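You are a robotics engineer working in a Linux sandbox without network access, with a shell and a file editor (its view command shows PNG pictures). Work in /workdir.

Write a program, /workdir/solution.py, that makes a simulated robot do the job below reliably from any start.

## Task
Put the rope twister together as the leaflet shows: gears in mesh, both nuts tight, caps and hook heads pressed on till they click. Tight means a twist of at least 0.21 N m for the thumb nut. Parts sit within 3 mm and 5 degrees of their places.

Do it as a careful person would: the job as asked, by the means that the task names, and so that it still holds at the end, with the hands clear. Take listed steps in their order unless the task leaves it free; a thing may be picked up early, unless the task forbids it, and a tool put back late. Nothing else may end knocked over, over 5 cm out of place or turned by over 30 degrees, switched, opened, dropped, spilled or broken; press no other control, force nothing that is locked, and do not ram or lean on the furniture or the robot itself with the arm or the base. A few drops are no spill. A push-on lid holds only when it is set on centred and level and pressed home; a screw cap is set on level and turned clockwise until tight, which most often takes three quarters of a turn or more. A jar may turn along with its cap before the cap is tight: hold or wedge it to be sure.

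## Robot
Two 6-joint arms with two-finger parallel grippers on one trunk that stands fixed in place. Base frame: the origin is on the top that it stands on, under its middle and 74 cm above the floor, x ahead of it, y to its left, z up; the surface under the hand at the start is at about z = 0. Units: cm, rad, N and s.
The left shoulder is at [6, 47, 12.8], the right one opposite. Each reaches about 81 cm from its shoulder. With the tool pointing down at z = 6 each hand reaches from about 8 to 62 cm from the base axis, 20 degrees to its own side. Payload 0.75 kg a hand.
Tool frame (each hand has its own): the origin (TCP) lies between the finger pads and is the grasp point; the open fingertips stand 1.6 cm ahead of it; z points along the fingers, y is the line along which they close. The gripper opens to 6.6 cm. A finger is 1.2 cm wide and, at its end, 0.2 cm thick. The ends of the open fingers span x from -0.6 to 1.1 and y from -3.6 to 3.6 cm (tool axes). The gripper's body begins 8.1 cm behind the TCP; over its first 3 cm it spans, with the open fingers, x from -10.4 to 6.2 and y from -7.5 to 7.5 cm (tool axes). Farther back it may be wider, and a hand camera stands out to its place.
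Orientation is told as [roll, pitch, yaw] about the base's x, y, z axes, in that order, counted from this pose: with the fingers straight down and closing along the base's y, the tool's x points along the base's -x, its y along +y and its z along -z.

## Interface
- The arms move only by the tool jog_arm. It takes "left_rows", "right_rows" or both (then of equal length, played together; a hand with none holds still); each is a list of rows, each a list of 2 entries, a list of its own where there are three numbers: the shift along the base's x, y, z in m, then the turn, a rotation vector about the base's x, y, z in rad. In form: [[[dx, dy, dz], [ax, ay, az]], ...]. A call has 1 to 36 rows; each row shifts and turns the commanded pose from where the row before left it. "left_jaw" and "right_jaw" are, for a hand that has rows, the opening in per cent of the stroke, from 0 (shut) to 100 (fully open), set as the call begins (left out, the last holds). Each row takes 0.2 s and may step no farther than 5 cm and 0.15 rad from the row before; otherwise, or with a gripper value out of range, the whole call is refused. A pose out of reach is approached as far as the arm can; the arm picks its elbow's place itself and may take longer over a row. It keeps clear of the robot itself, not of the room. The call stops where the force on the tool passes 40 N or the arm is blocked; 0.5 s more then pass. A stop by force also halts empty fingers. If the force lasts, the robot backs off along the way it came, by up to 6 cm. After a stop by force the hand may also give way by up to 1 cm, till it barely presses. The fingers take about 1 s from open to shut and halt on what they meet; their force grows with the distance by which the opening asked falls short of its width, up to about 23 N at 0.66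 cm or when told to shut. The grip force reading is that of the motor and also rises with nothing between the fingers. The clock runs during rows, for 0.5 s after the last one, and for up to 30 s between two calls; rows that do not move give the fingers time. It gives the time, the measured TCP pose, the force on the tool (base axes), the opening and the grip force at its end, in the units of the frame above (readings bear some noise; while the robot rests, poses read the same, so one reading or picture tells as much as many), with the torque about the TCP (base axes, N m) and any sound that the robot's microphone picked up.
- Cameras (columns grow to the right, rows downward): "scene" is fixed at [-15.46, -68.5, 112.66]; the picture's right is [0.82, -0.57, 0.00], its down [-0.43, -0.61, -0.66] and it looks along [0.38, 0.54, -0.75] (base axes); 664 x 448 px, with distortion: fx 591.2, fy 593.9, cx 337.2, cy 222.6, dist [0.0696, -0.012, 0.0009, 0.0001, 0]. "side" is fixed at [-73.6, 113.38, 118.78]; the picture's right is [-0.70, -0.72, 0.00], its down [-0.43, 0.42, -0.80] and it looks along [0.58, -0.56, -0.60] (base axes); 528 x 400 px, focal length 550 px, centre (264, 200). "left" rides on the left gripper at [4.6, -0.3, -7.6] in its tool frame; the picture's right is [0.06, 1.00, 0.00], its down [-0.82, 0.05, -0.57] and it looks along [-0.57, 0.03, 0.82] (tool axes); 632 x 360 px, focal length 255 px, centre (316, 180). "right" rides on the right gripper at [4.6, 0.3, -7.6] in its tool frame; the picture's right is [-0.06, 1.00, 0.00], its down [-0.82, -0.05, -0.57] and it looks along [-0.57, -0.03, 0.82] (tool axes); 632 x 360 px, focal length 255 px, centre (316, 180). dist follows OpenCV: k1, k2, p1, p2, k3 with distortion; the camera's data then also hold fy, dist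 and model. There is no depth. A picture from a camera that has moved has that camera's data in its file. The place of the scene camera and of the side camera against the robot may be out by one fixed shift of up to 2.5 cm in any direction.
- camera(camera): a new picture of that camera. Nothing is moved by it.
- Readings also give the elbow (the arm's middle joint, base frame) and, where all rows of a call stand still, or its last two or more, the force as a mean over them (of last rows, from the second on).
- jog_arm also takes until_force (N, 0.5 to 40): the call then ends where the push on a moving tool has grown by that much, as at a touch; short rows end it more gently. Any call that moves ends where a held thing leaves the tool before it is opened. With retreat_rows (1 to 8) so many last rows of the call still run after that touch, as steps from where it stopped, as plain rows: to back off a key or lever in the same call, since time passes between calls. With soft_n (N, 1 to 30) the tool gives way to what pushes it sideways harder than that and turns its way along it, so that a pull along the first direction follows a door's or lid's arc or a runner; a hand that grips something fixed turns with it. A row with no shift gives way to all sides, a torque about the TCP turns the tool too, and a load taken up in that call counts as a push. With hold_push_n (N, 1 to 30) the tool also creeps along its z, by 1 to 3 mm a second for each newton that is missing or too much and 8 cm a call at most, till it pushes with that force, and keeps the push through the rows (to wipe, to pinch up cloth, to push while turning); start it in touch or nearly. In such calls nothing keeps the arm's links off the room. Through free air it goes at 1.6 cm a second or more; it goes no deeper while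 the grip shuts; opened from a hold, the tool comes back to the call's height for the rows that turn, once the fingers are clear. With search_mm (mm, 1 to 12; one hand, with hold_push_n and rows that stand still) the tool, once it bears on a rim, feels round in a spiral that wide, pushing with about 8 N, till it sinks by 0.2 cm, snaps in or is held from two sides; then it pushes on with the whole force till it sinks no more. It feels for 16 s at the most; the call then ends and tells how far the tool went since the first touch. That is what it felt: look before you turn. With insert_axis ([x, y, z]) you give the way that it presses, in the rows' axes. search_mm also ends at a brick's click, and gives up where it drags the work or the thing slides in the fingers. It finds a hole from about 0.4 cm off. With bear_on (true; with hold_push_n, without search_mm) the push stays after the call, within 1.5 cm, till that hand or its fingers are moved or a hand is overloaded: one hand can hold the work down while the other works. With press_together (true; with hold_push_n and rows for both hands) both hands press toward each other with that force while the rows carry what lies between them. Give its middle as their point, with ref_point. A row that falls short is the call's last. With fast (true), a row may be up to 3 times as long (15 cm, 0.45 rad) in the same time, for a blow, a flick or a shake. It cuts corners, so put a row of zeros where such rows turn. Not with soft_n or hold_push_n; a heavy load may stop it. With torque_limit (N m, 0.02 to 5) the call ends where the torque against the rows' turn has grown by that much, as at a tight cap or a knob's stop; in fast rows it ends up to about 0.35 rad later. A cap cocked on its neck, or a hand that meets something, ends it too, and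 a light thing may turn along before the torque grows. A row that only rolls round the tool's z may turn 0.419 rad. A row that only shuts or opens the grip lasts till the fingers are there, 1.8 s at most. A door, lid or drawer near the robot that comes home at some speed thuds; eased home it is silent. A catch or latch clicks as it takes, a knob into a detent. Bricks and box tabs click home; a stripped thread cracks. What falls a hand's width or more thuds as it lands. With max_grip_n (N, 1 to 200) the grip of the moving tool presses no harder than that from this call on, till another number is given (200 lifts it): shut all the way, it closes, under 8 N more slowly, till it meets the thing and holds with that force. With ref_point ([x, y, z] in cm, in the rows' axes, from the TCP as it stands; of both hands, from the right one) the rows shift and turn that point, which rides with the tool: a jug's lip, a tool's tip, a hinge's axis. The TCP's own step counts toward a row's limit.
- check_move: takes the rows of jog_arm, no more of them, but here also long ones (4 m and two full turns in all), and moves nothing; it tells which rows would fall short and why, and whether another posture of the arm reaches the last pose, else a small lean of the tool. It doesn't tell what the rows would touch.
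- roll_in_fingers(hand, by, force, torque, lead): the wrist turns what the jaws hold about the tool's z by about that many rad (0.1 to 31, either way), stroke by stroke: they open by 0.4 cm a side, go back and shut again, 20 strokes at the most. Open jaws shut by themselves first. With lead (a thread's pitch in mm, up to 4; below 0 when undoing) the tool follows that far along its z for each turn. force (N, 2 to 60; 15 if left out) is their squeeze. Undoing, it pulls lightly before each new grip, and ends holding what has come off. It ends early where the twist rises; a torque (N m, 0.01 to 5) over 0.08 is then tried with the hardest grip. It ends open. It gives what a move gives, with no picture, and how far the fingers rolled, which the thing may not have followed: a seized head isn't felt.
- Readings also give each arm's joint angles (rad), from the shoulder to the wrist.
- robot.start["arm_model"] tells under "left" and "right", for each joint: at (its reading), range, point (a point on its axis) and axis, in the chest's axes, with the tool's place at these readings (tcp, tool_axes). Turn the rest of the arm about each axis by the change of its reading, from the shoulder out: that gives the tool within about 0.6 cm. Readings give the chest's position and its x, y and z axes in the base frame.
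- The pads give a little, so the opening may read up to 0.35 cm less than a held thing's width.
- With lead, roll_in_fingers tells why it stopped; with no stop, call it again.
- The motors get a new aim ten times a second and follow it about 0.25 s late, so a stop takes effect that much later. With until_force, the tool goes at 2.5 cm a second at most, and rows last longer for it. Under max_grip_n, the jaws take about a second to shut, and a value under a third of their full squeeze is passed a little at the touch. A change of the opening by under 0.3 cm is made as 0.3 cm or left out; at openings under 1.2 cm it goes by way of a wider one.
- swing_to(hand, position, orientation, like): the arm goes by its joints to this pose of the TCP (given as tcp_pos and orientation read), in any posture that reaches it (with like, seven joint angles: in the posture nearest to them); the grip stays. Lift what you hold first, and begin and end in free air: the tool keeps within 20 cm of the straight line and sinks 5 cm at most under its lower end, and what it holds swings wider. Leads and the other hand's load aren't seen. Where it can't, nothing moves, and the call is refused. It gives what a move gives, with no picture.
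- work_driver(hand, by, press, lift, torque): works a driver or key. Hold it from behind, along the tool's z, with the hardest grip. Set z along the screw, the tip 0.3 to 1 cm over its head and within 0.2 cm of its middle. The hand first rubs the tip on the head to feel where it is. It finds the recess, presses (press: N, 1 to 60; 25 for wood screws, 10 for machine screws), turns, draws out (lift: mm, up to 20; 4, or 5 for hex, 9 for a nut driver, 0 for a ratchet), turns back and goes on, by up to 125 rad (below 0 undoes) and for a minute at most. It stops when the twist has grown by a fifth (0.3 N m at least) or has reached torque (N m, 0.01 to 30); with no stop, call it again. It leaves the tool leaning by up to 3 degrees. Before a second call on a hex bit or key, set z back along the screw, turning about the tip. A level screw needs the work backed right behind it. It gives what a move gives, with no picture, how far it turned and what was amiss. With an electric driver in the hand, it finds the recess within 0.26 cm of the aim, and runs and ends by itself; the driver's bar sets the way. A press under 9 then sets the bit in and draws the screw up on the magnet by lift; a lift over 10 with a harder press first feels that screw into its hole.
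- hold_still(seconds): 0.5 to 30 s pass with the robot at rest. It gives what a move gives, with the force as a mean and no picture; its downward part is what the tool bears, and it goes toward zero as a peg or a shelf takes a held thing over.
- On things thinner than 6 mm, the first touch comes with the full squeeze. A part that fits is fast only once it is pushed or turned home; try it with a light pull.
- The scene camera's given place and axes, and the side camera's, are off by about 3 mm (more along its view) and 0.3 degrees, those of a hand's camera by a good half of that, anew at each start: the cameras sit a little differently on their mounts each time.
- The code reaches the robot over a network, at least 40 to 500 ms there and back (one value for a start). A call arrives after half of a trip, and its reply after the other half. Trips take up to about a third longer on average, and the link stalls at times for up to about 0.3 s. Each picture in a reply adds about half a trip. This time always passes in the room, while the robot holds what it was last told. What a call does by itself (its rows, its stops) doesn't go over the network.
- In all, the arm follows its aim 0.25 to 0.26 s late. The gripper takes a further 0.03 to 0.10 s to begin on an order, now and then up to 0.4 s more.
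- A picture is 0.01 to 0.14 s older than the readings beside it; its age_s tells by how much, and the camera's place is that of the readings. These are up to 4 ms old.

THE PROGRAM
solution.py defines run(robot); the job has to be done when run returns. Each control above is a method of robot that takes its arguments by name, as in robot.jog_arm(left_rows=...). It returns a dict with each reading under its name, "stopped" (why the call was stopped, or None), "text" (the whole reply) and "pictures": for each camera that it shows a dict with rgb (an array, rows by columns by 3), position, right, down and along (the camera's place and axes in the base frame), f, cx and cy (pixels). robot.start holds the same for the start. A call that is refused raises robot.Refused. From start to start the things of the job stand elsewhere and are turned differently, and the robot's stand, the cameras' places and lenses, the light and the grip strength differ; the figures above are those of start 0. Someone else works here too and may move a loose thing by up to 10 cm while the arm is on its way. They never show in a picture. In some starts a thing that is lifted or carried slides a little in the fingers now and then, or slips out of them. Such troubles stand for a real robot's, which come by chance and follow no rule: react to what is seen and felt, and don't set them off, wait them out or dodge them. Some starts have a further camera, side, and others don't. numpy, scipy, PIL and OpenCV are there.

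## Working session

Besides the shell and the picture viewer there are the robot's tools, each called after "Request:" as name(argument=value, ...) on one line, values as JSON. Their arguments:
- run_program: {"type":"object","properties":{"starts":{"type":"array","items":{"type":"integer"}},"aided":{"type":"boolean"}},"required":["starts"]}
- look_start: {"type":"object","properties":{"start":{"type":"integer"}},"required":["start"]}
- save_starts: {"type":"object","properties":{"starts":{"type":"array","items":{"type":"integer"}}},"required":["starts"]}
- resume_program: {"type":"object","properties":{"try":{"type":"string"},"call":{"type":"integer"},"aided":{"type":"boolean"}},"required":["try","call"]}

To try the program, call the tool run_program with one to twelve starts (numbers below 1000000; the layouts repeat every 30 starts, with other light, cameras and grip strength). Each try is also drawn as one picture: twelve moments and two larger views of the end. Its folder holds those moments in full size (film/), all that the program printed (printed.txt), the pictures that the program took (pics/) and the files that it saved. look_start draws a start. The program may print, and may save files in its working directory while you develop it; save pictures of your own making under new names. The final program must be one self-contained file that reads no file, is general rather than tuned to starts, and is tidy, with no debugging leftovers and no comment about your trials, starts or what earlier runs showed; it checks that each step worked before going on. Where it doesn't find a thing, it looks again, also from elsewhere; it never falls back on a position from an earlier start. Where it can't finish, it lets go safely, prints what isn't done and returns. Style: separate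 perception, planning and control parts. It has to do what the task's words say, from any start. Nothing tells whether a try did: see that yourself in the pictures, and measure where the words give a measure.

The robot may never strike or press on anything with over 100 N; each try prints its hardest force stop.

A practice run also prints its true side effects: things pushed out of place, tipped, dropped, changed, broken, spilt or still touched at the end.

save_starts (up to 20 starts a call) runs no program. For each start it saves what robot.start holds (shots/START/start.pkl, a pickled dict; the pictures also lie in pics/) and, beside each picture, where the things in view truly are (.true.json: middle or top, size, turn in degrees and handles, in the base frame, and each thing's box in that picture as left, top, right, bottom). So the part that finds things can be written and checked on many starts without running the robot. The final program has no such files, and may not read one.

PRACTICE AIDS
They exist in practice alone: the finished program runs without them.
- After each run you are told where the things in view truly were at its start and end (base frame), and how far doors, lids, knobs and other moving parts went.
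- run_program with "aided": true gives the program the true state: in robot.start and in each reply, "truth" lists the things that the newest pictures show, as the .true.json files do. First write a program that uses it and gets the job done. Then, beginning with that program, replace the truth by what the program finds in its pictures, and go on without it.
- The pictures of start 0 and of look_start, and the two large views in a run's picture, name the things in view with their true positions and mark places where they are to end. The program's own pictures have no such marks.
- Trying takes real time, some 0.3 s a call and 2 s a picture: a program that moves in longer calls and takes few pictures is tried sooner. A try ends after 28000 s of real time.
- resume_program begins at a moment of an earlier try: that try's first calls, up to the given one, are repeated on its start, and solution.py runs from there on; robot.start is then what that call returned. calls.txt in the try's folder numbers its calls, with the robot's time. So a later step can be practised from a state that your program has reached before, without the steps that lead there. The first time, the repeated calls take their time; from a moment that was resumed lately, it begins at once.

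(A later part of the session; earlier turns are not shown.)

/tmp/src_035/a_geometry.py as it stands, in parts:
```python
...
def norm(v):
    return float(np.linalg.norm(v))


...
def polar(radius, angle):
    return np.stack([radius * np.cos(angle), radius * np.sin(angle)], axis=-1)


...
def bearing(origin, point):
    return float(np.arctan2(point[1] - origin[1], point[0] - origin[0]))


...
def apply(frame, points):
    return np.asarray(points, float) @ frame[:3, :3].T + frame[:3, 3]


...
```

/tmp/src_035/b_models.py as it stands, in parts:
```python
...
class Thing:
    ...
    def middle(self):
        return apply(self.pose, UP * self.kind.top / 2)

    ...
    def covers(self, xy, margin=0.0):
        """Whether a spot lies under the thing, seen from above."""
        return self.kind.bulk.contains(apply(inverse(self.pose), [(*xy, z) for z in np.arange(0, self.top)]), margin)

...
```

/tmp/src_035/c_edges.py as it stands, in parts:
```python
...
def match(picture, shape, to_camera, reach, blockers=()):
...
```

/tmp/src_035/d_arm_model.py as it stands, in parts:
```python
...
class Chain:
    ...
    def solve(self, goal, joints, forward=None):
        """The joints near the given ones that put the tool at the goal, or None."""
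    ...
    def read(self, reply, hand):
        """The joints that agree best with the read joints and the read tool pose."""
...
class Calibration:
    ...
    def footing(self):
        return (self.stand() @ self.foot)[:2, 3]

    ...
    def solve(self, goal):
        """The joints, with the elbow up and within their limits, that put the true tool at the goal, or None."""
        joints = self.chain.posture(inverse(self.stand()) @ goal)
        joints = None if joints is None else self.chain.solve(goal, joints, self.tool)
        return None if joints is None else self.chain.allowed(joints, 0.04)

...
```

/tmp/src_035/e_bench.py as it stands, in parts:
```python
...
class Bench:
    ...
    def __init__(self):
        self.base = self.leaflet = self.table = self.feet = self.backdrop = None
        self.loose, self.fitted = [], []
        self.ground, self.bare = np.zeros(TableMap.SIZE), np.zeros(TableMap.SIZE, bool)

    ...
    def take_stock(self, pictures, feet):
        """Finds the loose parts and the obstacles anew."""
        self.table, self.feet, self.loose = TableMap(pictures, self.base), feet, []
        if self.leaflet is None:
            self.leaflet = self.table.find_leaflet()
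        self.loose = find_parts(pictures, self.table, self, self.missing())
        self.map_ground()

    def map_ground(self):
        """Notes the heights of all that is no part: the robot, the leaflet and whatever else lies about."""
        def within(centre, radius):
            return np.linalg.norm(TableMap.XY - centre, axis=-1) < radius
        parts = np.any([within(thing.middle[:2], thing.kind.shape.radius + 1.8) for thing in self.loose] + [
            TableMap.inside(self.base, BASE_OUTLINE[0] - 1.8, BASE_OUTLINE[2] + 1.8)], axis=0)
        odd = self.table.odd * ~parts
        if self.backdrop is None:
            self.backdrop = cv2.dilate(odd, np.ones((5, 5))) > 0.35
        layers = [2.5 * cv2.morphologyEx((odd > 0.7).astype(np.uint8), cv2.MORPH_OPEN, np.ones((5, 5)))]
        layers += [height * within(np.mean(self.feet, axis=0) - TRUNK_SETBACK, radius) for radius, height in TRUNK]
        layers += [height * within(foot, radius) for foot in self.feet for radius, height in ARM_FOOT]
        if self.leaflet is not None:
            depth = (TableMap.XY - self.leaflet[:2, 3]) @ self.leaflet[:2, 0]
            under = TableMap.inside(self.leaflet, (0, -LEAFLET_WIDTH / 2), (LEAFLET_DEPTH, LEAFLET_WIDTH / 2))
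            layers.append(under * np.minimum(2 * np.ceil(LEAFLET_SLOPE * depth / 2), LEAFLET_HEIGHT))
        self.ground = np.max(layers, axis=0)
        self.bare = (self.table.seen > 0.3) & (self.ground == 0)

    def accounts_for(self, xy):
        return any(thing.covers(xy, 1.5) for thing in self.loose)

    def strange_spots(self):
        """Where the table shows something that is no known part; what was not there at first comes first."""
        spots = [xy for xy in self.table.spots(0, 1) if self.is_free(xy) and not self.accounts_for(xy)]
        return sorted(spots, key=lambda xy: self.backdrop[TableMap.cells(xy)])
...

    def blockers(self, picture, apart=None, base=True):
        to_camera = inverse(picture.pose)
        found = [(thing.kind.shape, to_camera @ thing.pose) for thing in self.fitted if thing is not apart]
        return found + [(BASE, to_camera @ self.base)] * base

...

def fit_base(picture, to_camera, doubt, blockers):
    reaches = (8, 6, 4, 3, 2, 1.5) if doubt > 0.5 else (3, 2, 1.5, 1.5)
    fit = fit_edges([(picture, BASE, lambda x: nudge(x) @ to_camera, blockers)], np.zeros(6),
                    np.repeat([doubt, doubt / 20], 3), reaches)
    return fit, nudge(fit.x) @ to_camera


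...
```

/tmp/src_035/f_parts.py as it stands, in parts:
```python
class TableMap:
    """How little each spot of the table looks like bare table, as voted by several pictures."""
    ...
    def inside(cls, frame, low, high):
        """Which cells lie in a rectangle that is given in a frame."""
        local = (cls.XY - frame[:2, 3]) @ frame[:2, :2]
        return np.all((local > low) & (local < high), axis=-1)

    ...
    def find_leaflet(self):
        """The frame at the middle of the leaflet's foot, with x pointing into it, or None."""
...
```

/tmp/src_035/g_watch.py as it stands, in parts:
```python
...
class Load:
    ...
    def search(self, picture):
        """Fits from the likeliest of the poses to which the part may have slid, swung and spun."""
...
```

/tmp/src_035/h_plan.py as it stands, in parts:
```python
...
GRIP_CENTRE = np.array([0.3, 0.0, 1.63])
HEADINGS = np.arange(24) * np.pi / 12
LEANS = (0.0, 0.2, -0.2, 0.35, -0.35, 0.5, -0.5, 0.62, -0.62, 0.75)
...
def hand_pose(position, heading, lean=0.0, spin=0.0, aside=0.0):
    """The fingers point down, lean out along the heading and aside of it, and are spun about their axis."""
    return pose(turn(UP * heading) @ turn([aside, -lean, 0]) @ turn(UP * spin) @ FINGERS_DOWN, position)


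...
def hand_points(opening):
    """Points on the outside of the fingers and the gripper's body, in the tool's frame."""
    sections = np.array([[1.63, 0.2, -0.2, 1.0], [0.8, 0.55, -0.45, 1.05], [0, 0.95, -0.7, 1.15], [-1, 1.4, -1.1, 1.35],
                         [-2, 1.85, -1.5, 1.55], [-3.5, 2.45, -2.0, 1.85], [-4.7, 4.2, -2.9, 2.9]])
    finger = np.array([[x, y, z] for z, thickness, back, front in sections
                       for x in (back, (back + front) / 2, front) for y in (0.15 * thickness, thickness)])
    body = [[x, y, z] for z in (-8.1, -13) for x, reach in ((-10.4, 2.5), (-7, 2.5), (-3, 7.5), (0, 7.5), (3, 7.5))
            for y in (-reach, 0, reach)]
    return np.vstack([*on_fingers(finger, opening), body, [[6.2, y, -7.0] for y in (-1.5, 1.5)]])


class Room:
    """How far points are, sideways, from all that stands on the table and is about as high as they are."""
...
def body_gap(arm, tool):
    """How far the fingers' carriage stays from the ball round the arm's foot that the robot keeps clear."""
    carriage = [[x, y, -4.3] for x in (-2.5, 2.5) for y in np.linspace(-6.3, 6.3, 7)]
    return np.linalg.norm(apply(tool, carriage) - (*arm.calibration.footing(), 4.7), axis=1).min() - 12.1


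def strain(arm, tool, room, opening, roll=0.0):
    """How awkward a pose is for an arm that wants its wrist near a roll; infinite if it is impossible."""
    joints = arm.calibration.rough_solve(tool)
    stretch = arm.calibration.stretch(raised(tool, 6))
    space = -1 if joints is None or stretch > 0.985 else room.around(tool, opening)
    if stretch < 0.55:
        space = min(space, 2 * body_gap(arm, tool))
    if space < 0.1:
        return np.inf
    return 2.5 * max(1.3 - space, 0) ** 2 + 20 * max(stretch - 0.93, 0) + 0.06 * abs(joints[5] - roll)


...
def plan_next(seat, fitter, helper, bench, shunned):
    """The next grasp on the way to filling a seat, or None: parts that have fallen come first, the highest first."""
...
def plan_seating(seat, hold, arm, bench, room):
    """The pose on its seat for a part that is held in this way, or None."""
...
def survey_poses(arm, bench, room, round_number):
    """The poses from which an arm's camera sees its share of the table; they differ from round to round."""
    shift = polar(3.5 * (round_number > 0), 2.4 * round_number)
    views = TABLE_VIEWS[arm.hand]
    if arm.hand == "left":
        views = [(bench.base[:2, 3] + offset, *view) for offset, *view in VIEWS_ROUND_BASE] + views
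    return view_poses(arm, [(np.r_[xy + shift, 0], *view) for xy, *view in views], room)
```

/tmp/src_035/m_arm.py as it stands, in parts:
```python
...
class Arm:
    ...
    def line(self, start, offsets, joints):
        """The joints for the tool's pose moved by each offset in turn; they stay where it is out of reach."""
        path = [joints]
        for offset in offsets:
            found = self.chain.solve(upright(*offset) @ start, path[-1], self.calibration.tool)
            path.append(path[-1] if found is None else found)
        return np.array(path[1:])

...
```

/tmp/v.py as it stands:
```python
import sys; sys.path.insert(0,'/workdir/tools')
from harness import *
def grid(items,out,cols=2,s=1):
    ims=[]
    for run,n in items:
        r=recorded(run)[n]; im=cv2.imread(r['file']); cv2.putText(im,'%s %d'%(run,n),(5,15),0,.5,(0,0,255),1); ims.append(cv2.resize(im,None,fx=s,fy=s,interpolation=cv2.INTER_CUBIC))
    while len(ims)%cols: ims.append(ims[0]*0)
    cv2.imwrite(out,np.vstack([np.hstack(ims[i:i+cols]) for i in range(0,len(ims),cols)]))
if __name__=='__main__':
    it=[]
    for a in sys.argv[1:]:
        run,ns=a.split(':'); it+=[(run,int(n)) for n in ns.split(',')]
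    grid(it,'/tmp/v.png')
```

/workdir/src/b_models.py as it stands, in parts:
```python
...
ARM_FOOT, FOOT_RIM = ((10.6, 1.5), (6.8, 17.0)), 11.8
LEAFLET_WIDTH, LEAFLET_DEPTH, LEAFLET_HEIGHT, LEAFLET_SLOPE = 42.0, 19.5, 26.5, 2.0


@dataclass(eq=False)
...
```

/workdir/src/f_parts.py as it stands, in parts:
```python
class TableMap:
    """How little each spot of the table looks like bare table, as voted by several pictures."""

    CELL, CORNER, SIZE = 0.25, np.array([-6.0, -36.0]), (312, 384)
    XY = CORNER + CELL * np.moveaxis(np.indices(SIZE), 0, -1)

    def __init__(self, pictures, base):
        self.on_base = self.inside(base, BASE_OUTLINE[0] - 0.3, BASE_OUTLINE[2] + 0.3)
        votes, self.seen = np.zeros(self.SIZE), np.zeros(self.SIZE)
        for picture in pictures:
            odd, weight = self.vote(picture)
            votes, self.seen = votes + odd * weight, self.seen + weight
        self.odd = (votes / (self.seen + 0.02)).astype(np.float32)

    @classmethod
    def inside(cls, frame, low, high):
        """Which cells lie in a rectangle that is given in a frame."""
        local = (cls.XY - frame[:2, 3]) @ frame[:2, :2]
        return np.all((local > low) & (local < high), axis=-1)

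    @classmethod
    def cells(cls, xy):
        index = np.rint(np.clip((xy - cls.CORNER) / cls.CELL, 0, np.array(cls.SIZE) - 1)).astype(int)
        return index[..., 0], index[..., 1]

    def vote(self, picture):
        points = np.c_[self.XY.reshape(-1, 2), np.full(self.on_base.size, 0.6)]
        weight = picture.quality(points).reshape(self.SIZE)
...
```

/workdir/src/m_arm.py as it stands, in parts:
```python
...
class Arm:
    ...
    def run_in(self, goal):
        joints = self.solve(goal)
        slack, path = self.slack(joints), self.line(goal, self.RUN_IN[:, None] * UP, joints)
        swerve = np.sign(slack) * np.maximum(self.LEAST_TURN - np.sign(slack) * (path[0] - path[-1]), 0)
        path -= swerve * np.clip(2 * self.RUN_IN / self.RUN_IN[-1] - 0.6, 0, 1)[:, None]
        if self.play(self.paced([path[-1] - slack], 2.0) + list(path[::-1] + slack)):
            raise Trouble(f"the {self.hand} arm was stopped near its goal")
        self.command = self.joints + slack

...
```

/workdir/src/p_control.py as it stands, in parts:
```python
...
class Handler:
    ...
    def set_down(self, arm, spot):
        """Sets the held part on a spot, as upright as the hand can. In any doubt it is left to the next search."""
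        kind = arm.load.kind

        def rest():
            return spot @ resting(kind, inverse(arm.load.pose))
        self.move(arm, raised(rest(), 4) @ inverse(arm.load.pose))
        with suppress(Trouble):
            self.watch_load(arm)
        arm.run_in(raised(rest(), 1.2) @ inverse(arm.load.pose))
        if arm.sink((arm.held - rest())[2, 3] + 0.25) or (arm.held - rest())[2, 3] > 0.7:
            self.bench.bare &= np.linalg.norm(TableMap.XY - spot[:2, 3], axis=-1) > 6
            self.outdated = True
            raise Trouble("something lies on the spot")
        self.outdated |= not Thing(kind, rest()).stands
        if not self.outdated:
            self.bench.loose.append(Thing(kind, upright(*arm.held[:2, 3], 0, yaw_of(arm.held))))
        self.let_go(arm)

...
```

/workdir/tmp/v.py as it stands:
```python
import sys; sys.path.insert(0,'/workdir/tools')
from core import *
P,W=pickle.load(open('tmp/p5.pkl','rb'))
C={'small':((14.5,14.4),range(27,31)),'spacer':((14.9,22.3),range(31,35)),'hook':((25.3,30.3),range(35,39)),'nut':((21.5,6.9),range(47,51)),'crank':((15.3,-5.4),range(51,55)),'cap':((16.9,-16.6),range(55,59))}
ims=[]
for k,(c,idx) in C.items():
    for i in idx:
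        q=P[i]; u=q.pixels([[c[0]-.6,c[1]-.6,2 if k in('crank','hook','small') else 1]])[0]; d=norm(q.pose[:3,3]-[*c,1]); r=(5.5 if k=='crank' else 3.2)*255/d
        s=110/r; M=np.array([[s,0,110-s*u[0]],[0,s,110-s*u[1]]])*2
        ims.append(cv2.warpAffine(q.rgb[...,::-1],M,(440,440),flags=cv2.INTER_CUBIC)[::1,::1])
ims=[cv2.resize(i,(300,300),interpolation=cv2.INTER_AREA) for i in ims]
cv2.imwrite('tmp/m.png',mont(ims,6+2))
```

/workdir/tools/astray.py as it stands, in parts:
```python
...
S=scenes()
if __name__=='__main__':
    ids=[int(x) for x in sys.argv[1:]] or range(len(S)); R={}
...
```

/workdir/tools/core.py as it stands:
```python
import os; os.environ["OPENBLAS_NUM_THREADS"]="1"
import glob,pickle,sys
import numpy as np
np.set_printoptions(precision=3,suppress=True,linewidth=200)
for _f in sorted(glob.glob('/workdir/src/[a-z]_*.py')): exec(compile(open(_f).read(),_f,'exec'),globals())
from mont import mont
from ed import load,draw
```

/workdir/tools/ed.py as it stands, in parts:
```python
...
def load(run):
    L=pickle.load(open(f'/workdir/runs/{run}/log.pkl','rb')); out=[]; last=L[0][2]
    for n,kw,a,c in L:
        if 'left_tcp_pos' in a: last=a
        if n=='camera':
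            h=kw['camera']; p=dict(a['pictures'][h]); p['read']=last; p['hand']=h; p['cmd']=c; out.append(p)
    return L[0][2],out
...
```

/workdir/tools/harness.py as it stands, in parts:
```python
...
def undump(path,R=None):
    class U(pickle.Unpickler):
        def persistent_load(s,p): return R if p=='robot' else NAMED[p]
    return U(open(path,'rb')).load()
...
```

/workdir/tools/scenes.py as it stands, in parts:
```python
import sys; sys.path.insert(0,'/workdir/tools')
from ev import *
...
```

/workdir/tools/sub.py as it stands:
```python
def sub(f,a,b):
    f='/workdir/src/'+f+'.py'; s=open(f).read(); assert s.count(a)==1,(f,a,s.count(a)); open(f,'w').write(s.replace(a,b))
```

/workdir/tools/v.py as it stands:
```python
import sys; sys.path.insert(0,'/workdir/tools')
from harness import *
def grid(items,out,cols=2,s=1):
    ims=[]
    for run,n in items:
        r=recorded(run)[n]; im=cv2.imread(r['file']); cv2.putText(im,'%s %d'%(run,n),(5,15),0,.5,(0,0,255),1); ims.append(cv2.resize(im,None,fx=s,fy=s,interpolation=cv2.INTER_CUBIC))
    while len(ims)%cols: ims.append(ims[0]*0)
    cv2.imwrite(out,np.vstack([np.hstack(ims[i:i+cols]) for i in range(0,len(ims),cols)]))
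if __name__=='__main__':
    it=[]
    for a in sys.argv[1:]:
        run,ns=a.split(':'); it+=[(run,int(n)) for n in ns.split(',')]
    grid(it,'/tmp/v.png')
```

```bash
cd /workdir && cat >> /tmp/body.py <<'E'
print('---')
def f2(T):
    out=[]
    for c in ([6,47,4.7],[6,47,12.8]):
        for p in ([-10.4,0,-9.5],[6.2,0,-8],[0,7.5,-9.5],[0,-7.5,-9.5]):
            out.append(norm(apply(T,p)-c))
    return np.array(out)
for r in rows:
    if r[2]: print(r[0],r[1],f2(r[3]))
F=np.array([f2(r[3]) for r in rows if not r[2]]); print(F.min(0)); print(np.percentile(F,0.2,axis=0))
good=[r for r in rows if not r[2] and r[4][3]>2.55]
print(len(good))
for r in sorted(good,key=lambda r:-r[4][3])[::max(1,len(good)//25)]: print(r[0],r[1],r[3][:3,3],np.round(r[4],2).tolist(),f2(r[3])[[0,4]])
s=pickle.load(open('/workdir/shots/0/start.pkl','rb')); print(s['arm_model']['left']['range'])
E
python3 /tmp/body.py | sed -n '/---/,$p'
```

```text
---
/033_start47 272 [49.2 48.3 41.3 55.4 47.4 46.8 39.1 53.9]
035_start100 2165 [12.3 28.9 23.5 24.1 12.8 27.3 21.7 23.1]
035_start101 1051 [14.3 29.9 22.7 26.9 15.4 28.4 20.9 26.2]
[12.2 10.3 14.4 17.7 11.3  8.1  9.2 14.9]
[19.6 12.4 18.5 19.8 15.4 10.  16.6 16.7]
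193
/033_start38 354 [21.9 32.4 10.1] [0.6, -0.83, 0.0, 2.79, 0.29, 0.57, -0.36] [30.9 26.7]
s/029_start3 235 [13.4 34.1  1.9] [1.03, -0.4, 0.0, 2.74, 0.02, 0.83, 0.02] [26.3 25.6]
/033_start43 560 [ 9.8 32.6  2. ] [1.3, -0.4, 0.0, 2.74, 0.02, 0.84, -0.06] [26.3 25.6]
s/029_start3 230 [13.6 34.   4.5] [1.01, -0.52, 0.0, 2.7, 0.03, 0.95, 0.01] [27.  25.4]
/030_start24 300 [13.7 31.9  4.8] [1.14, -0.51, 0.0, 2.69, -0.05, 0.87, 0.12] [28.4 26.5]
s/025_start3 87 [ 2.3 33.4  5.9] [1.82, -0.57, 0.0, 2.68, 0.02, 1.06, -0.04] [26.8 24.8]
s/029_start3 85 [ 2.5 33.5  6.2] [1.79, -0.57, 0.0, 2.67, 0.02, 1.08, -0.07] [26.9 24.8]
s/029_start3 237 [13.2 34.1  5.8] [1.03, -0.54, 0.0, 2.66, 0.03, 1.04, 0.02] [27.4 25.5]
/030_start24 327 [17.2 36.5  1.8] [0.78, -0.27, 0.0, 2.66, -0.02, 0.91, -0.0] [27.5 27.2]
035_start101 1099 [20.6 30.4 14.5] [0.62, -0.86, 0.0, 2.65, 0.36, 0.78, -2.84] [17.7 12.7]
035_start103 1351 [ 9.7 32.6  6.7] [1.31, -0.56, 0.0, 2.64, 0.01, 1.08, -0.08] [27.8 25.6]
/033_start36 89 [21.7 36.8  3. ] [0.6, -0.33, 0.0, 2.63, -0.03, 0.81, 0.03] [30.  28.9]
/033_start36 87 [21.8 36.8  3.2] [0.6, -0.33, 0.0, 2.63, -0.03, 0.82, 0.03] [30.1 28.9]
035_start103 1349 [ 9.7 32.5  7.4] [1.27, -0.58, 0.0, 2.63, 0.04, 1.1, -0.14] [28.2 25.7]
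s/029_start9 323 [23.6 39.1  1.9] [0.49, -0.25, 0.0, 2.62, -0.09, 0.78, 0.6] [29.6 28.8]
/033_start47 289 [22.3 37.5  1.9] [0.55, -0.25, 0.0, 2.62, -0.03, 0.8, 0.04] [30.1 29.5]
/033_start36 221 [25.8 35.4 13.8] [0.45, -0.78, 0.0, 2.62, 0.14, 0.74, -2.66] [17.6 13. ]
035_start100 2161 [15.3 23.2  9. ] [1.02, -0.49, 0.0, 2.61, 0.41, 0.62, 2.66] [14.4 12. ]
035_start102 1209 [12.8 28.3  2. ] [1.25, -0.24, 0.0, 2.6, -0.03, 0.77, -0.09] [30.9 30.2]
035_start102 377 [19.  28.6  9.6] [1.47, -0.45, 0.0, 2.6, -0.72, 1.0, 1.85] [30.5 26.3]
/030_start23 270 [21.2 38.2  5.8] [0.56, -0.43, 0.0, 2.59, -0.03, 0.99, 0.03] [30.  28.2]
/033_start46 140 [14.9 28.6  3.1] [1.17, -0.27, 0.0, 2.58, -0.08, 0.8, 0.64] [30.7 29.5]
035_start101 959 [12.9 25.4  9.3] [1.7, -0.45, 0.0, 2.58, -0.64, 0.96, 1.86] [30. 26.]
/029_start10 243 [19.7 43.2  1.8] [0.24, -0.14, 0.0, 2.57, 0.02, 1.06, -0.05] [27.4 27.9]
035_start100 497 [19.7 43.2  1.7] [0.25, -0.13, 0.0, 2.57, 0.02, 1.06, -0.05] [27.4 28. ]
/029_start14 92 [20.6 35.6  7.2] [0.64, -0.46, 0.0, 2.57, 0.03, 1.0, 0.09] [31.  28.8]
/030_start27 764 [21.  43.4  6.2] [0.12, -0.39, 0.0, 2.56, 0.1, 1.15, 0.05] [28.6 27.2]
/030_start25 246 [20.5 32.1  1.9] [0.79, -0.18, 0.0, 2.55, 0.02, 0.79, 0.0] [32.1 31.5]
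[[-3.05433, 3.05433], [-1.81514, 1.22173], [0.0, 0.0], [0.03491, 3.10669], [-3.05433, 3.05433], [-1.8326, 2.19911], [-3.05433, 3.05433]]
```

```bash
cd /workdir && python3 tools/v.py 035_start100:283,285,289 && sed -n 395,440p runs/035_start100/log.txt | cut -c1-220
```

```text
  down small gear 0.34
  down small gear 0.47
  down small gear 0.51
  down small gear 0.79
  down small gear 0.86
  down small gear 0.87
  find small gear 22.9 0.73 [12.20 11.51 0.00] yaw 4 tilt 0.0 TRUE [12.1, 11.4, 2.0] yaw -131.0 tilt 0
  down hook head 0.32
  down hook head 0.45
  down hook head 0.50
  down hook head 0.36
  down hook head 0.49
  down hook head 0.49
  down hook head 0.34
  down hook head 0.49
  down hook head 0.51
  down hook head 0.41
  down hook head 0.56
  down hook head 0.58
  down hook head 0.33
  down hook head 0.47
  down hook head 0.52
  down hook head 0.34
  down hook head 0.47
  down hook head 0.49
  down hook head 0.32
  down hook head 0.49
  down hook head 0.50
  down hook head 0.32
  down hook head 0.46
  down hook head 0.50
  down hook head 0.36
  down hook head 0.51
  down hook head 0.50
  down hook head 0.33
  down hook head 0.50
  down hook head 0.50
  down hook head 0.33
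  down hook head 0.44
  down hook head 0.46
  find hook head 4.8 0.31 [12.18 11.53 1.50] yaw -155 tilt 161.7 TRUE [14.5, 15.2, 1.0] yaw 102.0 tilt 90
  strange [16 16] [70 53] [21 24] [21 20] [17 49]* [ 2 37]* [11 50]* [10 37]*
EXAMINE [15.8 15.5]
# 262 t580 jog_ l 23 [-0.89  2.68  0.83] {'left_jaw': 100.0} -> [13.83, 20.04, 14.23] F [-0.4, 5.3, -2.6] op 6.58  
  sight l (0.0 0.0 -0.0|-0 0 0)
# 264 t586 jog_ l 21 [-1.39 -5.02  0.31] {'left_jaw': 100.0} -> [12.52, 14.86, 14.53] F [-0.6, -0.1, 2.1] op 6.58  
```

View /tmp/v.png

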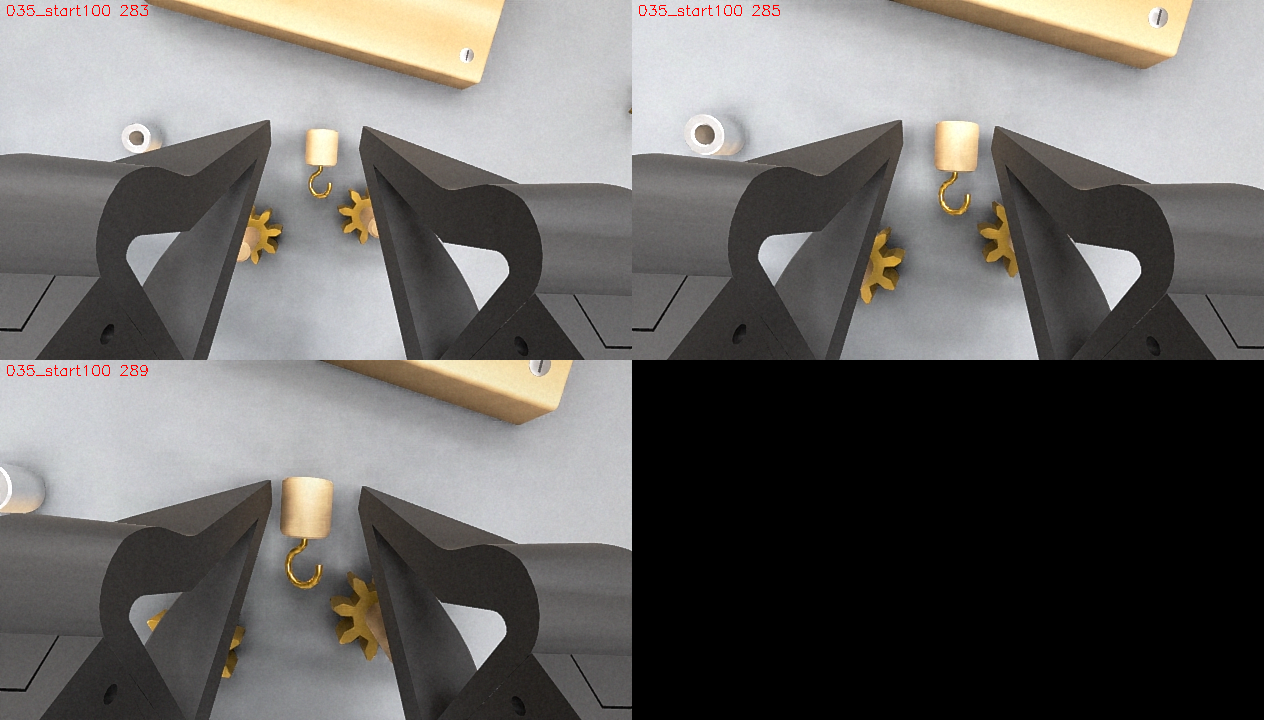

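```bash
cd /workdir && grep -n -B22 -A3 'has slid' runs/035_start101/log.txt | grep -v sight | cut -c1-200 | head -70; grep -n -A32 "SEARCHED missing \[\] strays \[('small gear', '\[11.52" runs/035_start100/log.txt | grep -v sight | cut -c1-200
```

```text
1002-# 552 t1055 jog_ l 1 [0. 0. 0.] {'left_jaw': 38.03} -> [38.59, 16.82, 3.83] F [1.6, -1.6, 3.3] op 2.48  
1003-# 553 t1057 jog_ l 6 [ 0.23 -0.28  7.16]  -> [38.56, 16.69, 9.02] F [-1.5, 0.3, -6.2] op 2.48  
1005-INSPECT spacer h 0.01 tilt 0.3 0.80 TRUE [39.0, 17.3, 2.5] yaw 68.0 tilt 180
1006-== checkpoint 554 filled 6 spacer real 793 cpu 190
1007-PICK spacer left [7.68 35.10 0.00] yaw 0 tilt 0.0 lean 0.50 wt 0.50 op 1.6 cost 2.5 spot [20.00 26.00 0.00] yaw 19 tilt 0.0
1008-# 555 t1061 jog_ l 15 [-31.6   16.36  -2.44] {'left_jaw': 51.52} -> [7.47, 32.85, 8.83] F [1.7, -4.4, 0.6] op 3.37  
1009-  again True 1.00 [7.82 35.02 0.06] yaw 0 tilt 0.1 (1.4 -0.8 0.6|1 0 0) TRUE [8.4, 34.7, 0.7] yaw 69.0 tilt 0
1010-# 557 t1064 jog_ l 11 [ 0.31  0.03 -4.96]  -> [7.66, 32.68, 4.01] F [1.2, -0.8, 4.1] op 3.37  
1011-   miss (4.2 -3.1 4.1|-3 -40 -20) 0.40
1012-  again True 1.00 [7.81 35.02 0.14] yaw 0 tilt 0.2 (-0.0 0.0 0.8|2 -0 -0) TRUE [8.4, 34.7, 0.7] yaw 69.0 tilt 0
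1013-# 559 t1067 jog_ l 11 [-0.39  0.28 -0.31]  -> [7.28, 32.94, 3.69] F [0.8, -0.9, 3.8] op 3.37  
1014-   miss (-0.1 -0.0 0.0|0 -0 3) 0.40
1015-# 560 t1068 jog_ l 4 [ 0.02  0.03 -1.87]  -> [7.32, 32.93, 1.82] F [0.4, -1.4, 4.3] op 3.37  
1016-   descended (-0.1 -0.1 0.2|0 0 -1) 0.39
1017-  down spacer 0.98
1018-# 562 t1070 jog_ l 1 [0. 0. 0.] {'left_jaw': 0.0} -> [7.32, 32.94, 1.76] F [-0.2, -4.2, 8.7] op 1.66  
1019-  pinched (0.3 0.2 -0.2|-0 0 0)
1020-  load 45 [0.04 0.01 2.12] bias (-0.6 0.0 0.8|1 -18 4)
1021-# 564 t1071 jog_ l 4 [-0.12 -1.39  0.27]  -> [7.18, 32.09, 1.9] F [-2.1, 6.1, -0.1] op 1.66  
1022-# 565 t1073 jog_ l 5 [-0.06 -0.18  4.66]  -> [7.04, 32.05, 6.08] F [0.6, -0.2, -6.4] op 1.66  
1023-  follow True 0.77 (-1.6 0.1 3.1|-2 -48 -0) [7.60 34.13 4.04] yaw 1 tilt 2.7 TRUE [8.1, 33.8, 4.9] yaw 70.0 tilt 1
1024:!! TROUBLE the spacer has slid in the fingers
1025-# 567 t1074 jog_ l 3 [0. 0. 0.]  -> [7.03, 32.03, 6.13] F [0.2, 1.0, -6.1] op 1.66  
1026-# 568 t1076 jog_ l 6 [-0.13  0.1   5.26]  -> [6.91, 32.06, 11.23] F [-0.5, -1.0, -6.5] op 1.66  
1027-SETDOWN [17.00 27.00 0.00] yaw 14 tilt 0.0
1028-# 569 t1078 jog_ l 7 [ 9.89 -7.19 -5.65]  -> [16.79, 24.37, 6.29] F [0.4, -1.2, 2.8] op 1.66  
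1029-  follow True 0.73 (0.2 0.2 1.3|-2 65 1) [16.82 26.70 4.18] yaw 14 tilt 2.9 TRUE [17.2, 26.1, 5.2] yaw 83.0 tilt 2
1030:!! TROUBLE the spacer has slid in the fingers
1031-# 571 t1081 jog_ l 11 [-0.11  0.42 -3.23]  -> [16.83, 24.82, 3.05] F [1.7, -0.9, 4.0] op 1.66  
1032-   miss (-1.0 0.7 -3.2|7 7 2) 0.57
1033-# 572 t1082 jog_ l 4 [-0.    0.02 -1.14]  -> [16.85, 24.78, 1.9] F [1.6, -1.6, 3.3] op 1.66  
294:SEARCHED missing [] strays [('small gear', '[11.52 12.79 2.14] yaw 38 tilt 113.6')] outdated False
295-PICK small gear left [11.52 12.79 2.14] yaw 38 tilt 113.6 lean 1.44 wt 0.56 op 1.6 cost 5.3 spot [12.00 11.00 0.00] yaw -6 tilt 0.0
296-# 200 t429 jog_ l 20 [-18.67  -8.68  -5.12] {'left_jaw': 42.42} -> [10.46, 15.43, 10.96] F [0.9, 0.2, 4.6] op 2.79  
298-  again True 0.85 [11.47 12.80 2.28] yaw 38 tilt 113.7 (-0.6 0.1 1.4|-2 2 -2) TRUE [10.5, 14.3, 1.3] yaw -161.0 tilt 114
299-# 202 t433 jog_ l 10 [-0.07  0.26 -4.58]  -> [10.3, 15.63, 6.42] F [-0.4, -0.5, 5.2] op 2.79  
300-   miss (-0.6 2.1 -4.9|20 14 4) 0.40
302-  again True 0.86 [11.49 12.73 2.24] yaw 38 tilt 113.8 (0.2 -0.7 -0.4|-4 1 1) TRUE [10.5, 14.3, 1.3] yaw -161.0 tilt 114
303-# 204 t436 jog_ l 12 [ 0.09 -0.29  0.42]  -> [10.54, 15.35, 6.79] F [0.0, -1.1, 4.0] op 2.79  
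304-   miss (1.3 0.1 -0.6|3 2 6) 0.39
305-# 205 t439 jog_ l 8 [ 0.16  0.04 -4.45]  -> [10.72, 15.34, 2.38] F [-0.5, -1.2, 2.4] op 2.79  
306-   descended (0.2 0.9 0.7|-2 2 6) 0.37
307-  down small gear 0.77
308-# 207 t440 jog_ l 1 [0. 0. 0.] {'left_jaw': 0.0} -> [10.58, 15.44, 2.23] F [-1.5, 3.7, 3.9] op 1.08  
309-  pinched (0.2 -0.1 -0.1|-1 0 10)
310-  load 64 [-2.64  0.03  1.75] bias (-0.3 -0.0 0.2|3 -9 0)
311-# 209 t443 jog_ l 5 [-0.18 -0.46  5.33]  -> [10.42, 15.55, 6.4] F [1.6, 0.0, -6.6] op 1.08  
313-  follow True 1.36 (0.2 -0.3 1.5|-30 48 21) [11.61 12.65 6.28] yaw 38 tilt 111.7 TRUE [10.6, 14.3, 5.5] yaw -160.0 tilt 112
314-SETDOWN [12.00 11.00 0.00] yaw -6 tilt 0.0
315-# 211 t447 jog_ l 14 [ 1.14 -3.78  1.56]  -> [11.57, 11.1, 9.06] F [0.5, -0.8, 2.4] op 1.08  
317-  follow True 1.32 (0.1 0.2 0.1|-12 4 -4) [12.28 10.25 5.88] yaw 3 tilt 45.2 TRUE [11.5, 11.4, 7.2] yaw -144.0 tilt 46
318-# 213 t450 jog_ l 10 [-0.04  0.31 -3.81]  -> [11.59, 11.46, 5.32] F [0.6, -1.2, 3.2] op 1.08  
319-   miss (0.6 0.7 -3.8|10 -10 2) 0.79
320-# 214 t452 jog_ l 4 [-0.01  0.02 -1.06]  -> [11.6, 11.52, 4.46] F [2.6, -4.5, 11.2] op 1.08  
321-# 215 t453 jog_ l 3 [0.   0.01 0.23]  -> [11.59, 11.54, 4.45] F [0.7, -2.4, 8.7] op 1.08  
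322-# 216 t454 jog_ l 1 [0. 0. 0.] {'left_jaw': 29.24} -> [11.56, 11.6, 4.22] F [0.3, -1.6, 2.0] op 1.98  
323-# 217 t456 jog_ l 6 [ 0.07 -0.4   6.75]  -> [11.51, 11.47, 9.42] F [0.0, -0.3, -5.0] op 1.98  
324-== checkpoint 217 search real 295 cpu 53
325-SEARCH
326-# 218 t460 jog_ l 12 [16.37 28.19 11.71]  -> [28.1, 38.96, 22.46] F [5.4, -3.2, 3.6] op 1.98  
```

```bash
cd /workdir && cat > /tmp/zst.py <<'E'
import glob,re,collections,numpy as np
D=collections.defaultdict(list)
for f in glob.glob('/workdir/runs/03[05]_*/log.txt')+glob.glob('/workdir/runs/029_*/log.txt'):
    cur=None
    for l in open(f):
        m=re.match(r'PICK (.*) (left|right) \[(\S+) (\S+) (\S+)\].*tilt (\S+) lean (\S+)',l)
        if m: cur=dict(kind=m[1],hand=m[2],lean=float(m[7]),z=[],st=float(m[6])<5); D[cur['kind'],cur['hand'],cur['lean']>0.1].append(cur); continue
        m=re.match(r'  again True \S+ \[(\S+) (\S+) (\S+)\]',l)
        if m and cur: cur['z'].append(float(m[3]))
        m=re.match(r'  load \d+ \[\s*(\S+)\s+(\S+)\s+(\S+?)\s*\]',l)
        if m and cur: cur['hz']=float(m[3])
for k in sorted(D):
    L=[c for c in D[k] if c['st'] and len(c['z'])==2 and 'hz' in c]
    if len(L)>2: Z=np.array([c['z']+[c['hz']] for c in L]); print(k,len(L),Z.mean(0).round(2),Z.std(0).round(2),Z.min(0),Z.max(0))
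E
python3 /tmp/zst.py
```

```text
('axle cap', 'left', False) 39 [-0.04 -0.05  1.9 ] [0.07 0.05 0.09] [-0.26 -0.17  1.68] [0.08 0.05 2.03]
('axle cap', 'left', True) 4 [-0.09  0.01  2.04] [0.08 0.05 0.02] [-0.2  -0.05  2.01] [0.01 0.06 2.07]
('axle cap', 'right', False) 11 [-0.03 -0.02  1.88] [0.07 0.08 0.09] [-0.19 -0.24  1.74] [0.05 0.06 2.03]
('axle cap', 'right', True) 5 [-0.1  -0.02  2.04] [0.04 0.04 0.06] [-0.15 -0.08  1.94] [-0.05  0.02  2.11]
('centre gear', 'left', False) 20 [-0.01  0.03  3.15] [0.05 0.05 0.05] [-0.09 -0.07  3.02] [0.12 0.11 3.23]
('crank gear', 'left', False) 20 [-0.01  0.03  3.08] [0.04 0.03 0.1 ] [-0.12 -0.04  2.88] [0.07 0.08 3.26]
('crank gear', 'right', False) 5 [-0.04  0.03  3.1 ] [0.03 0.05 0.09] [-0.07 -0.04  2.98] [0.02 0.1  3.21]
('hook head', 'left', False) 58 [-0.02  0.03  1.96] [0.07 0.07 0.09] [-0.19 -0.18  1.78] [0.16 0.28 2.19]
('hook head', 'right', False) 8 [-0.04  0.    1.82] [0.04 0.05 0.07] [-0.12 -0.04  1.76] [0.05 0.11 1.97]
('hook head', 'right', True) 4 [-0.04  0.18  2.  ] [0.06 0.21 0.11] [-0.1   0.02  1.84] [0.05 0.52 2.15]
('horseshoe plate', 'left', False) 22 [0.08 0.06 1.85] [0.03 0.03 0.08] [0.02 0.01 1.74] [0.18 0.17 1.99]
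('small gear', 'left', False) 64 [0.02 0.09 3.22] [0.32 0.31 0.13] [-0.15 -0.08  2.87] [1.84 1.89 3.66]
('small gear', 'right', False) 26 [-0.08  0.01  3.21] [0.06 0.06 0.09] [-0.19 -0.08  2.96] [0.02 0.14 3.35]
('small gear', 'right', True) 10 [-0.02  0.04  3.22] [0.05 0.04 0.08] [-0.08 -0.01  3.06] [0.08 0.12 3.36]
('spacer', 'left', False) 41 [-0.    0.08  1.9 ] [0.07 0.07 0.07] [-0.16 -0.13  1.73] [0.24 0.25 2.07]
('spacer', 'left', True) 6 [-0.06 -0.01  2.08] [0.1  0.12 0.09] [-0.19 -0.24  1.91] [0.06 0.14 2.2 ]
('thumb nut', 'left', False) 42 [-0.12 -0.03  1.92] [0.1  0.06 0.09] [-0.32 -0.14  1.73] [0.12 0.12 2.09]
('thumb nut', 'right', False) 22 [0.02 0.04 1.97] [0.1  0.06 0.1 ] [-0.19 -0.08  1.76] [0.27 0.17 2.12]
('thumb nut', 'right', True) 4 [ 0.06 -0.02  2.08] [0.05 0.05 0.03] [-0.01 -0.08  2.05] [0.13 0.03 2.11]
```

```bash
cd /workdir && cat > tools/regr.py <<'E'
"""Offline planning of a whole assembly from 'prepared' checkpoints."""
import sys; sys.path.insert(0,'/workdir/tools')
from harness import *
import multiprocessing as mp
def prepared():
    out={}
    for f in sorted(glob.glob('/workdir/runs/0[23]*_start*/log.txt')):
        d=f[:-8]; s=int(d.split('start')[1])%30
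        m=re.search(r'== checkpoint (\d+) prepared',open(f).read())
        if m and int(d.split('/')[-1][:3])>=24: out[s]='%s/ck/%s.pkl'%(d,m[1])
    return out
def one(item):
    s,f=item; a=undump(f); b=a.bench; t0=time.time()
    if hasattr(core,'fixture_heights'):
        b.fixtures=fixture_heights([x.calibration.footing() for x in (a.fitter,a.helper)],b.leaflet); b.ground=np.maximum(b.ground,b.fixtures); b.bare&=b.ground==0
    out='%d lf%.0f,%.0f views %d %d:'%(s,*b.leaflet[:2,3],*[len(survey_poses(x,b,Room(b),1)) for x in (a.fitter,a.helper)])
    for seat in SEATS:
        out+=' '
        for _ in range(3):
            g=plan_next(seat,a.fitter,a.helper,b,[])
            if g is None: out+='NONE(%s)'%seat.kind.name; break
            b.loose.remove(g.thing)
            if g.cost>(0.9 if g.spot is None else 3) or g.opening-g.width<1: out+='%s%.1f%s'%(seat.kind.name[:2],g.cost,'n'*(g.opening-g.width<1))
            if g.spot is None:
                T=plan_seating(seat,g.hold,a.fitter,b,Room(b)); b.fitted.append(Thing(seat.kind,T)); out+='.'; break
            out+=g.arm.hand[0]; b.loose.append(Thing(seat.kind,g.spot))
    return out.replace(' .','.')+' (%.0fs)'%(time.time()-t0)
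if __name__=='__main__':
    P=prepared()
    for o in mp.Pool(2).imap(one,[(s,P[s]) for s in ([int(x) for x in sys.argv[1:]] or sorted(P))]): print(o,flush=True)
E
python3 tools/regr.py > /tmp/regr0.txt 2>&1; cat /tmp/regr0.txt
```

```text
3 lf47,18 views 9 7: ce0.9... r...... r.. r... r. (11s)
4 lf50,16 views 9 7:. r. r. r...... r.. l... r. (15s)
5 lf52,9 views 9 7:.. r. r. r..... r..... ho1.0. (10s)
6 lf50,12 views 9 7:... r...... r.. r... l. (8s)
7 lf51,12 views 9 7:.. r. r..... r. r. r. r... r. (15s)
8 lf48,6 views 9 7:. r. r. r... l... r.. r... r. (15s)
9 lf50,15 views 9 7:.. r. r. r....... l... r. (12s)
10 lf46,18 views 9 7:.... r.. l.. r. r.. r... r. (10s)
11 lf52,14 views 9 7:. r. r. r... l... r. r. r.... (15s)
12 lf52,12 views 9 7:.. r. r...... r. r. l.... (14s)
13 lf52,13 views 9 7:. r. r. r... l.. r. r...... (16s)
14 lf51,18 views 9 7:.. r. r. l.. sp3.7l.. r. r.. ax1.2... r. (16s)
15 lf48,8 views 9 7:.. sm0.9. r..... th1.1. r.. r.. l. r. (13s)
16 lf49,21 views 9 7:.. r. r...... r. r. l... r. (12s)
17 lf51,6 views 9 7:.. r. r. cr1.2..... r... ho1.2. r. l. (15s)
18 lf52,12 views 9 7:.. r. r. r.... r. r..... r. (14s)
19 lf52,13 views 9 7:.. r. r..... th1.0. r. ax1.2. r.... (12s)
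20 lf51,12 views 9 7:. r. r. l...... r.. r.. ho1.2. ho1.6. (15s)
21 lf53,14 views 9 7:.. r. r. r.... r. r.. r... ho1.6. (13s)
23 lf49,20 views 9 7:. r. r. r...... r.. r... r. (15s)
24 lf50,11 views 9 7:. sm1.0. r. r... l.. r. l.. r.... (11s)
25 lf52,13 views 9 7:. sm1.2. r. r..... th1.1. r. r. l.... (15s)
27 lf51,20 views 9 7:. r. r. r. r... ho1.7.. r.. r.. r. l. (19s)
29 lf52,12 views 9 7:.. r. r..... r. r.. r.. r. r. (11s)
```

```bash
cd /workdir && cat > /tmp/ed1.py <<'E'
import sys; sys.path.insert(0,'/workdir/tools')
from sub import sub
sub('b_models','''LEAFLET_WIDTH, LEAFLET_DEPTH, LEAFLET_HEIGHT, LEAFLET_SLOPE = 42.0, 19.5, 26.5, 2.0
''','''LEAFLET_WIDTH, LEAFLET_DEPTH, LEAFLET_HEIGHT, LEAFLET_SLOPE = 42.0, 19.5, 26.5, 2.0
NEXT_LEAFLET, WALL_DEPTH = -44.0, 20.0
''')
sub('e_bench','''        self.base = self.leaflet = self.table = self.feet = self.backdrop = None
''','''        self.base = self.leaflet = self.table = self.fixtures = self.backdrop = None
''')
sub('e_bench','''        self.table, self.feet, self.loose = TableMap(pictures, self.base), feet, []
        if self.leaflet is None:
            self.leaflet = self.table.find_leaflet()
''','''        self.table, self.loose = TableMap(pictures, self.base), []
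        if self.leaflet is None:
            self.leaflet = self.table.find_leaflet()
        self.fixtures = fixture_heights(feet, self.leaflet)
''')
s=open('/workdir/src/e_bench.py').read()
a=s.index('    def map_ground(self):'); b=s.index('    def blockers(self')
s=s[:a]+'''    def map_ground(self):
        """Notes the heights of all that is no part: the fixtures and whatever else lies about."""
        parts = np.any([TableMap.within(thing.middle[:2], thing.kind.shape.radius + 1.8) for thing in self.loose] + [
            TableMap.inside(self.base, BASE_OUTLINE[0] - 1.8, BASE_OUTLINE[2] + 1.8)], axis=0)
        odd = self.table.odd * ~parts
        if self.backdrop is None:
            self.backdrop = cv2.dilate(odd, np.ones((5, 5))) > 0.35
        clutter = cv2.morphologyEx((odd > 0.7).astype(np.uint8), cv2.MORPH_OPEN, np.ones((5, 5)))
        self.ground = np.maximum(self.fixtures, 2.5 * clutter)
        self.bare = (self.table.seen > 0.3) & (self.ground == 0)

    def accounts_for(self, xy):
        return any(thing.covers(xy, 1.5) for thing in self.loose)

    def strange_spots(self):
        """Where the table shows something that is no known part; what was not there at first comes first."""
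        spots = [xy for xy in self.table.spots(0, 1) if self.is_free(xy, 1.0) and not self.accounts_for(xy)]
        return sorted(spots, key=lambda xy: self.backdrop[TableMap.cells(xy)])

    def is_free(self, xy, margin=0.0):
        """Whether a spot lies on this job's stretch of the table, away from the fixtures."""
        return (xy[0] > -2 and abs(xy[1] - self.base[1, 3]) <= WORK_SPAN
                and not self.fixtures[TableMap.cells(xy + polar(margin, np.arange(8) * np.pi / 4))].any())

'''+s[b:]
s=s.replace('''def fit_base(picture''','''def fixture_heights(feet, leaflet):
    """A height map of the robot's trunk and feet, this job's leaflet and the next one's, and the wall behind them."""
    layers = [height * TableMap.within(np.mean(feet, axis=0) - TRUNK_SETBACK, radius) for radius, height in TRUNK]
    layers += [height * TableMap.within(foot, radius) for foot in feet for radius, height in ARM_FOOT]
    if leaflet is not None:
        depth, aside = np.moveaxis((TableMap.XY - leaflet[:2, 3]) @ leaflet[:2, :2], -1, 0)
        slope = np.clip(2 * np.ceil(LEAFLET_SLOPE * depth / 2), 0, LEAFLET_HEIGHT)
        layers += [slope * ((np.abs(aside) < LEAFLET_WIDTH / 2) | (aside < NEXT_LEAFLET)), 99.0 * (depth > WALL_DEPTH)]
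    return np.max(layers, axis=0)


def fit_base(picture''')
open('/workdir/src/e_bench.py','w').write(s)
sub('f_parts','''    @classmethod
    def cells(cls, xy):''','''    @classmethod
    def within(cls, centre, radius):
        return np.linalg.norm(cls.XY - centre, axis=-1) < radius

    @classmethod
    def cells(cls, xy):''')
sub('f_parts','(312, 384)','(332, 384)')
sub('p_control','self.bench.bare &= np.linalg.norm(TableMap.XY - spot[:2, 3], axis=-1) > 6','self.bench.bare &= ~TableMap.within(spot[:2, 3], 6)')
# hand model
s=open('/workdir/src/h_plan.py').read()
a=s.index('    sections = np.array([[1.63'); b=s.index('    body = [[x, y, z]')
s=s[:a]+'''    sections = [[np.interp(z, FINGER_SECTIONS[:, 0], column) for column in FINGER_SECTIONS.T]
                for z in np.linspace(*FINGER_SECTIONS[[0, -1], 0], 10)]
    finger = np.array([[x, y, z] for z, thickness, back, front in sections
                       for x in np.linspace(back, front, int(front - back) + 2)
                       for y in np.linspace(0.15 * thickness, thickness, int(thickness) + 2)])
'''+s[b:]
s=s.replace('''HEADINGS = np.arange(24)''','''# Each section of a finger has its z, its thickness, and the x of its back and its front, with a margin near its root.
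FINGER_SECTIONS = np.array([[-4.3, 4.2, -2.9, 2.9], [-3.1, 2.45, -2.0, 1.85], [-1.8, 1.85, -1.5, 1.55],
                            [0.0, 0.95, -0.7, 1.15], [1.63, 0.2, -0.2, 1.0]])
HEADINGS = np.arange(24)''')
open('/workdir/src/h_plan.py','w').write(s)
sub('h_plan','''    """How far the fingers' carriage stays from the ball round the arm's foot that the robot keeps clear."""
    carriage = [[x, y, -4.3] for x in (-2.5, 2.5) for y in np.linspace(-6.3, 6.3, 7)]
    return np.linalg.norm(apply(tool, carriage) - (*arm.calibration.footing(), 4.7), axis=1).min() - 12.1''',
'''    """How far the hand's carriage and bracket stay from the ball round the arm's foot that the robot keeps clear."""
    points = [[x, y, -4.3] for x in (-2.5, 2.5) for y in np.linspace(-6.3, 6.3, 7)] + [[-14.0, 0.0, -9.5]]
    return np.linalg.norm(apply(tool, points) - (*arm.calibration.footing(), 4.7), axis=1).min() - 12.1''')
sub('h_plan','''    return 2.5 * max(1.3 - space, 0) ** 2 + 20 * max(stretch - 0.93, 0) + 0.06 * abs(joints[5] - roll)''',
'''    return (2.5 * max(1.3 - space, 0) ** 2 + 20 * max(stretch - 0.93, 0) + 10 * max(0.25 - abs(joints[4]), 0)
            + 0.06 * abs(joints[5] - roll))''')
sub('m_arm','np.sign(slack) * np.maximum(self.LEAST_TURN - np.sign(slack) * (path[0] - path[-1]), 0)','np.sign(slack) * np.clip(self.LEAST_TURN - np.sign(slack) * (path[0] - path[-1]), 0, 0.15)')
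E
python3 /tmp/ed1.py && cat tools/core.py && python3 - <<'E'
import sys,re,glob,pickle
sys.path.insert(0,'/workdir/tools')
from harness import *
# largest swerve in normal runs
mx=[]
for f in ['runs/035_start102/ck','runs/035_start103/ck']:
    a=undump(sorted(glob.glob(f+'/*'),key=lambda s:int(s.split('/')[-1][:-4]))[0])
    for arm,pts in ((a.fitter,[(33,15),(12,33),(50,20),(20,5),(48,45)]),(a.helper,[(20,-10),(48,-15),(25,5)])):
        for p in pts:
            g=hand_pose([*p,4],bearing(arm.chain.shoulder,p)); j=arm.calibration.solve(g)
            if j is None: continue
            slack,path=arm.slack(j),arm.line(g,arm.RUN_IN[:,None]*UP,j)
            mx.append(np.maximum(arm.LEAST_TURN-np.sign(slack)*(path[0]-path[-1]),0))
print(np.max(mx,0)); print(len(hand_points(3.0)))
E
```

```text
import os; os.environ["OPENBLAS_NUM_THREADS"]="1"
import glob,pickle,sys
import numpy as np
np.set_printoptions(precision=3,suppress=True,linewidth=200)
for _f in sorted(glob.glob('/workdir/src/[a-z]_*.py')): exec(compile(open(_f).read(),_f,'exec'),globals())
from mont import mont
from ed import load,draw
[0.006 0.02  0.    0.014 0.    0.012]
364
```

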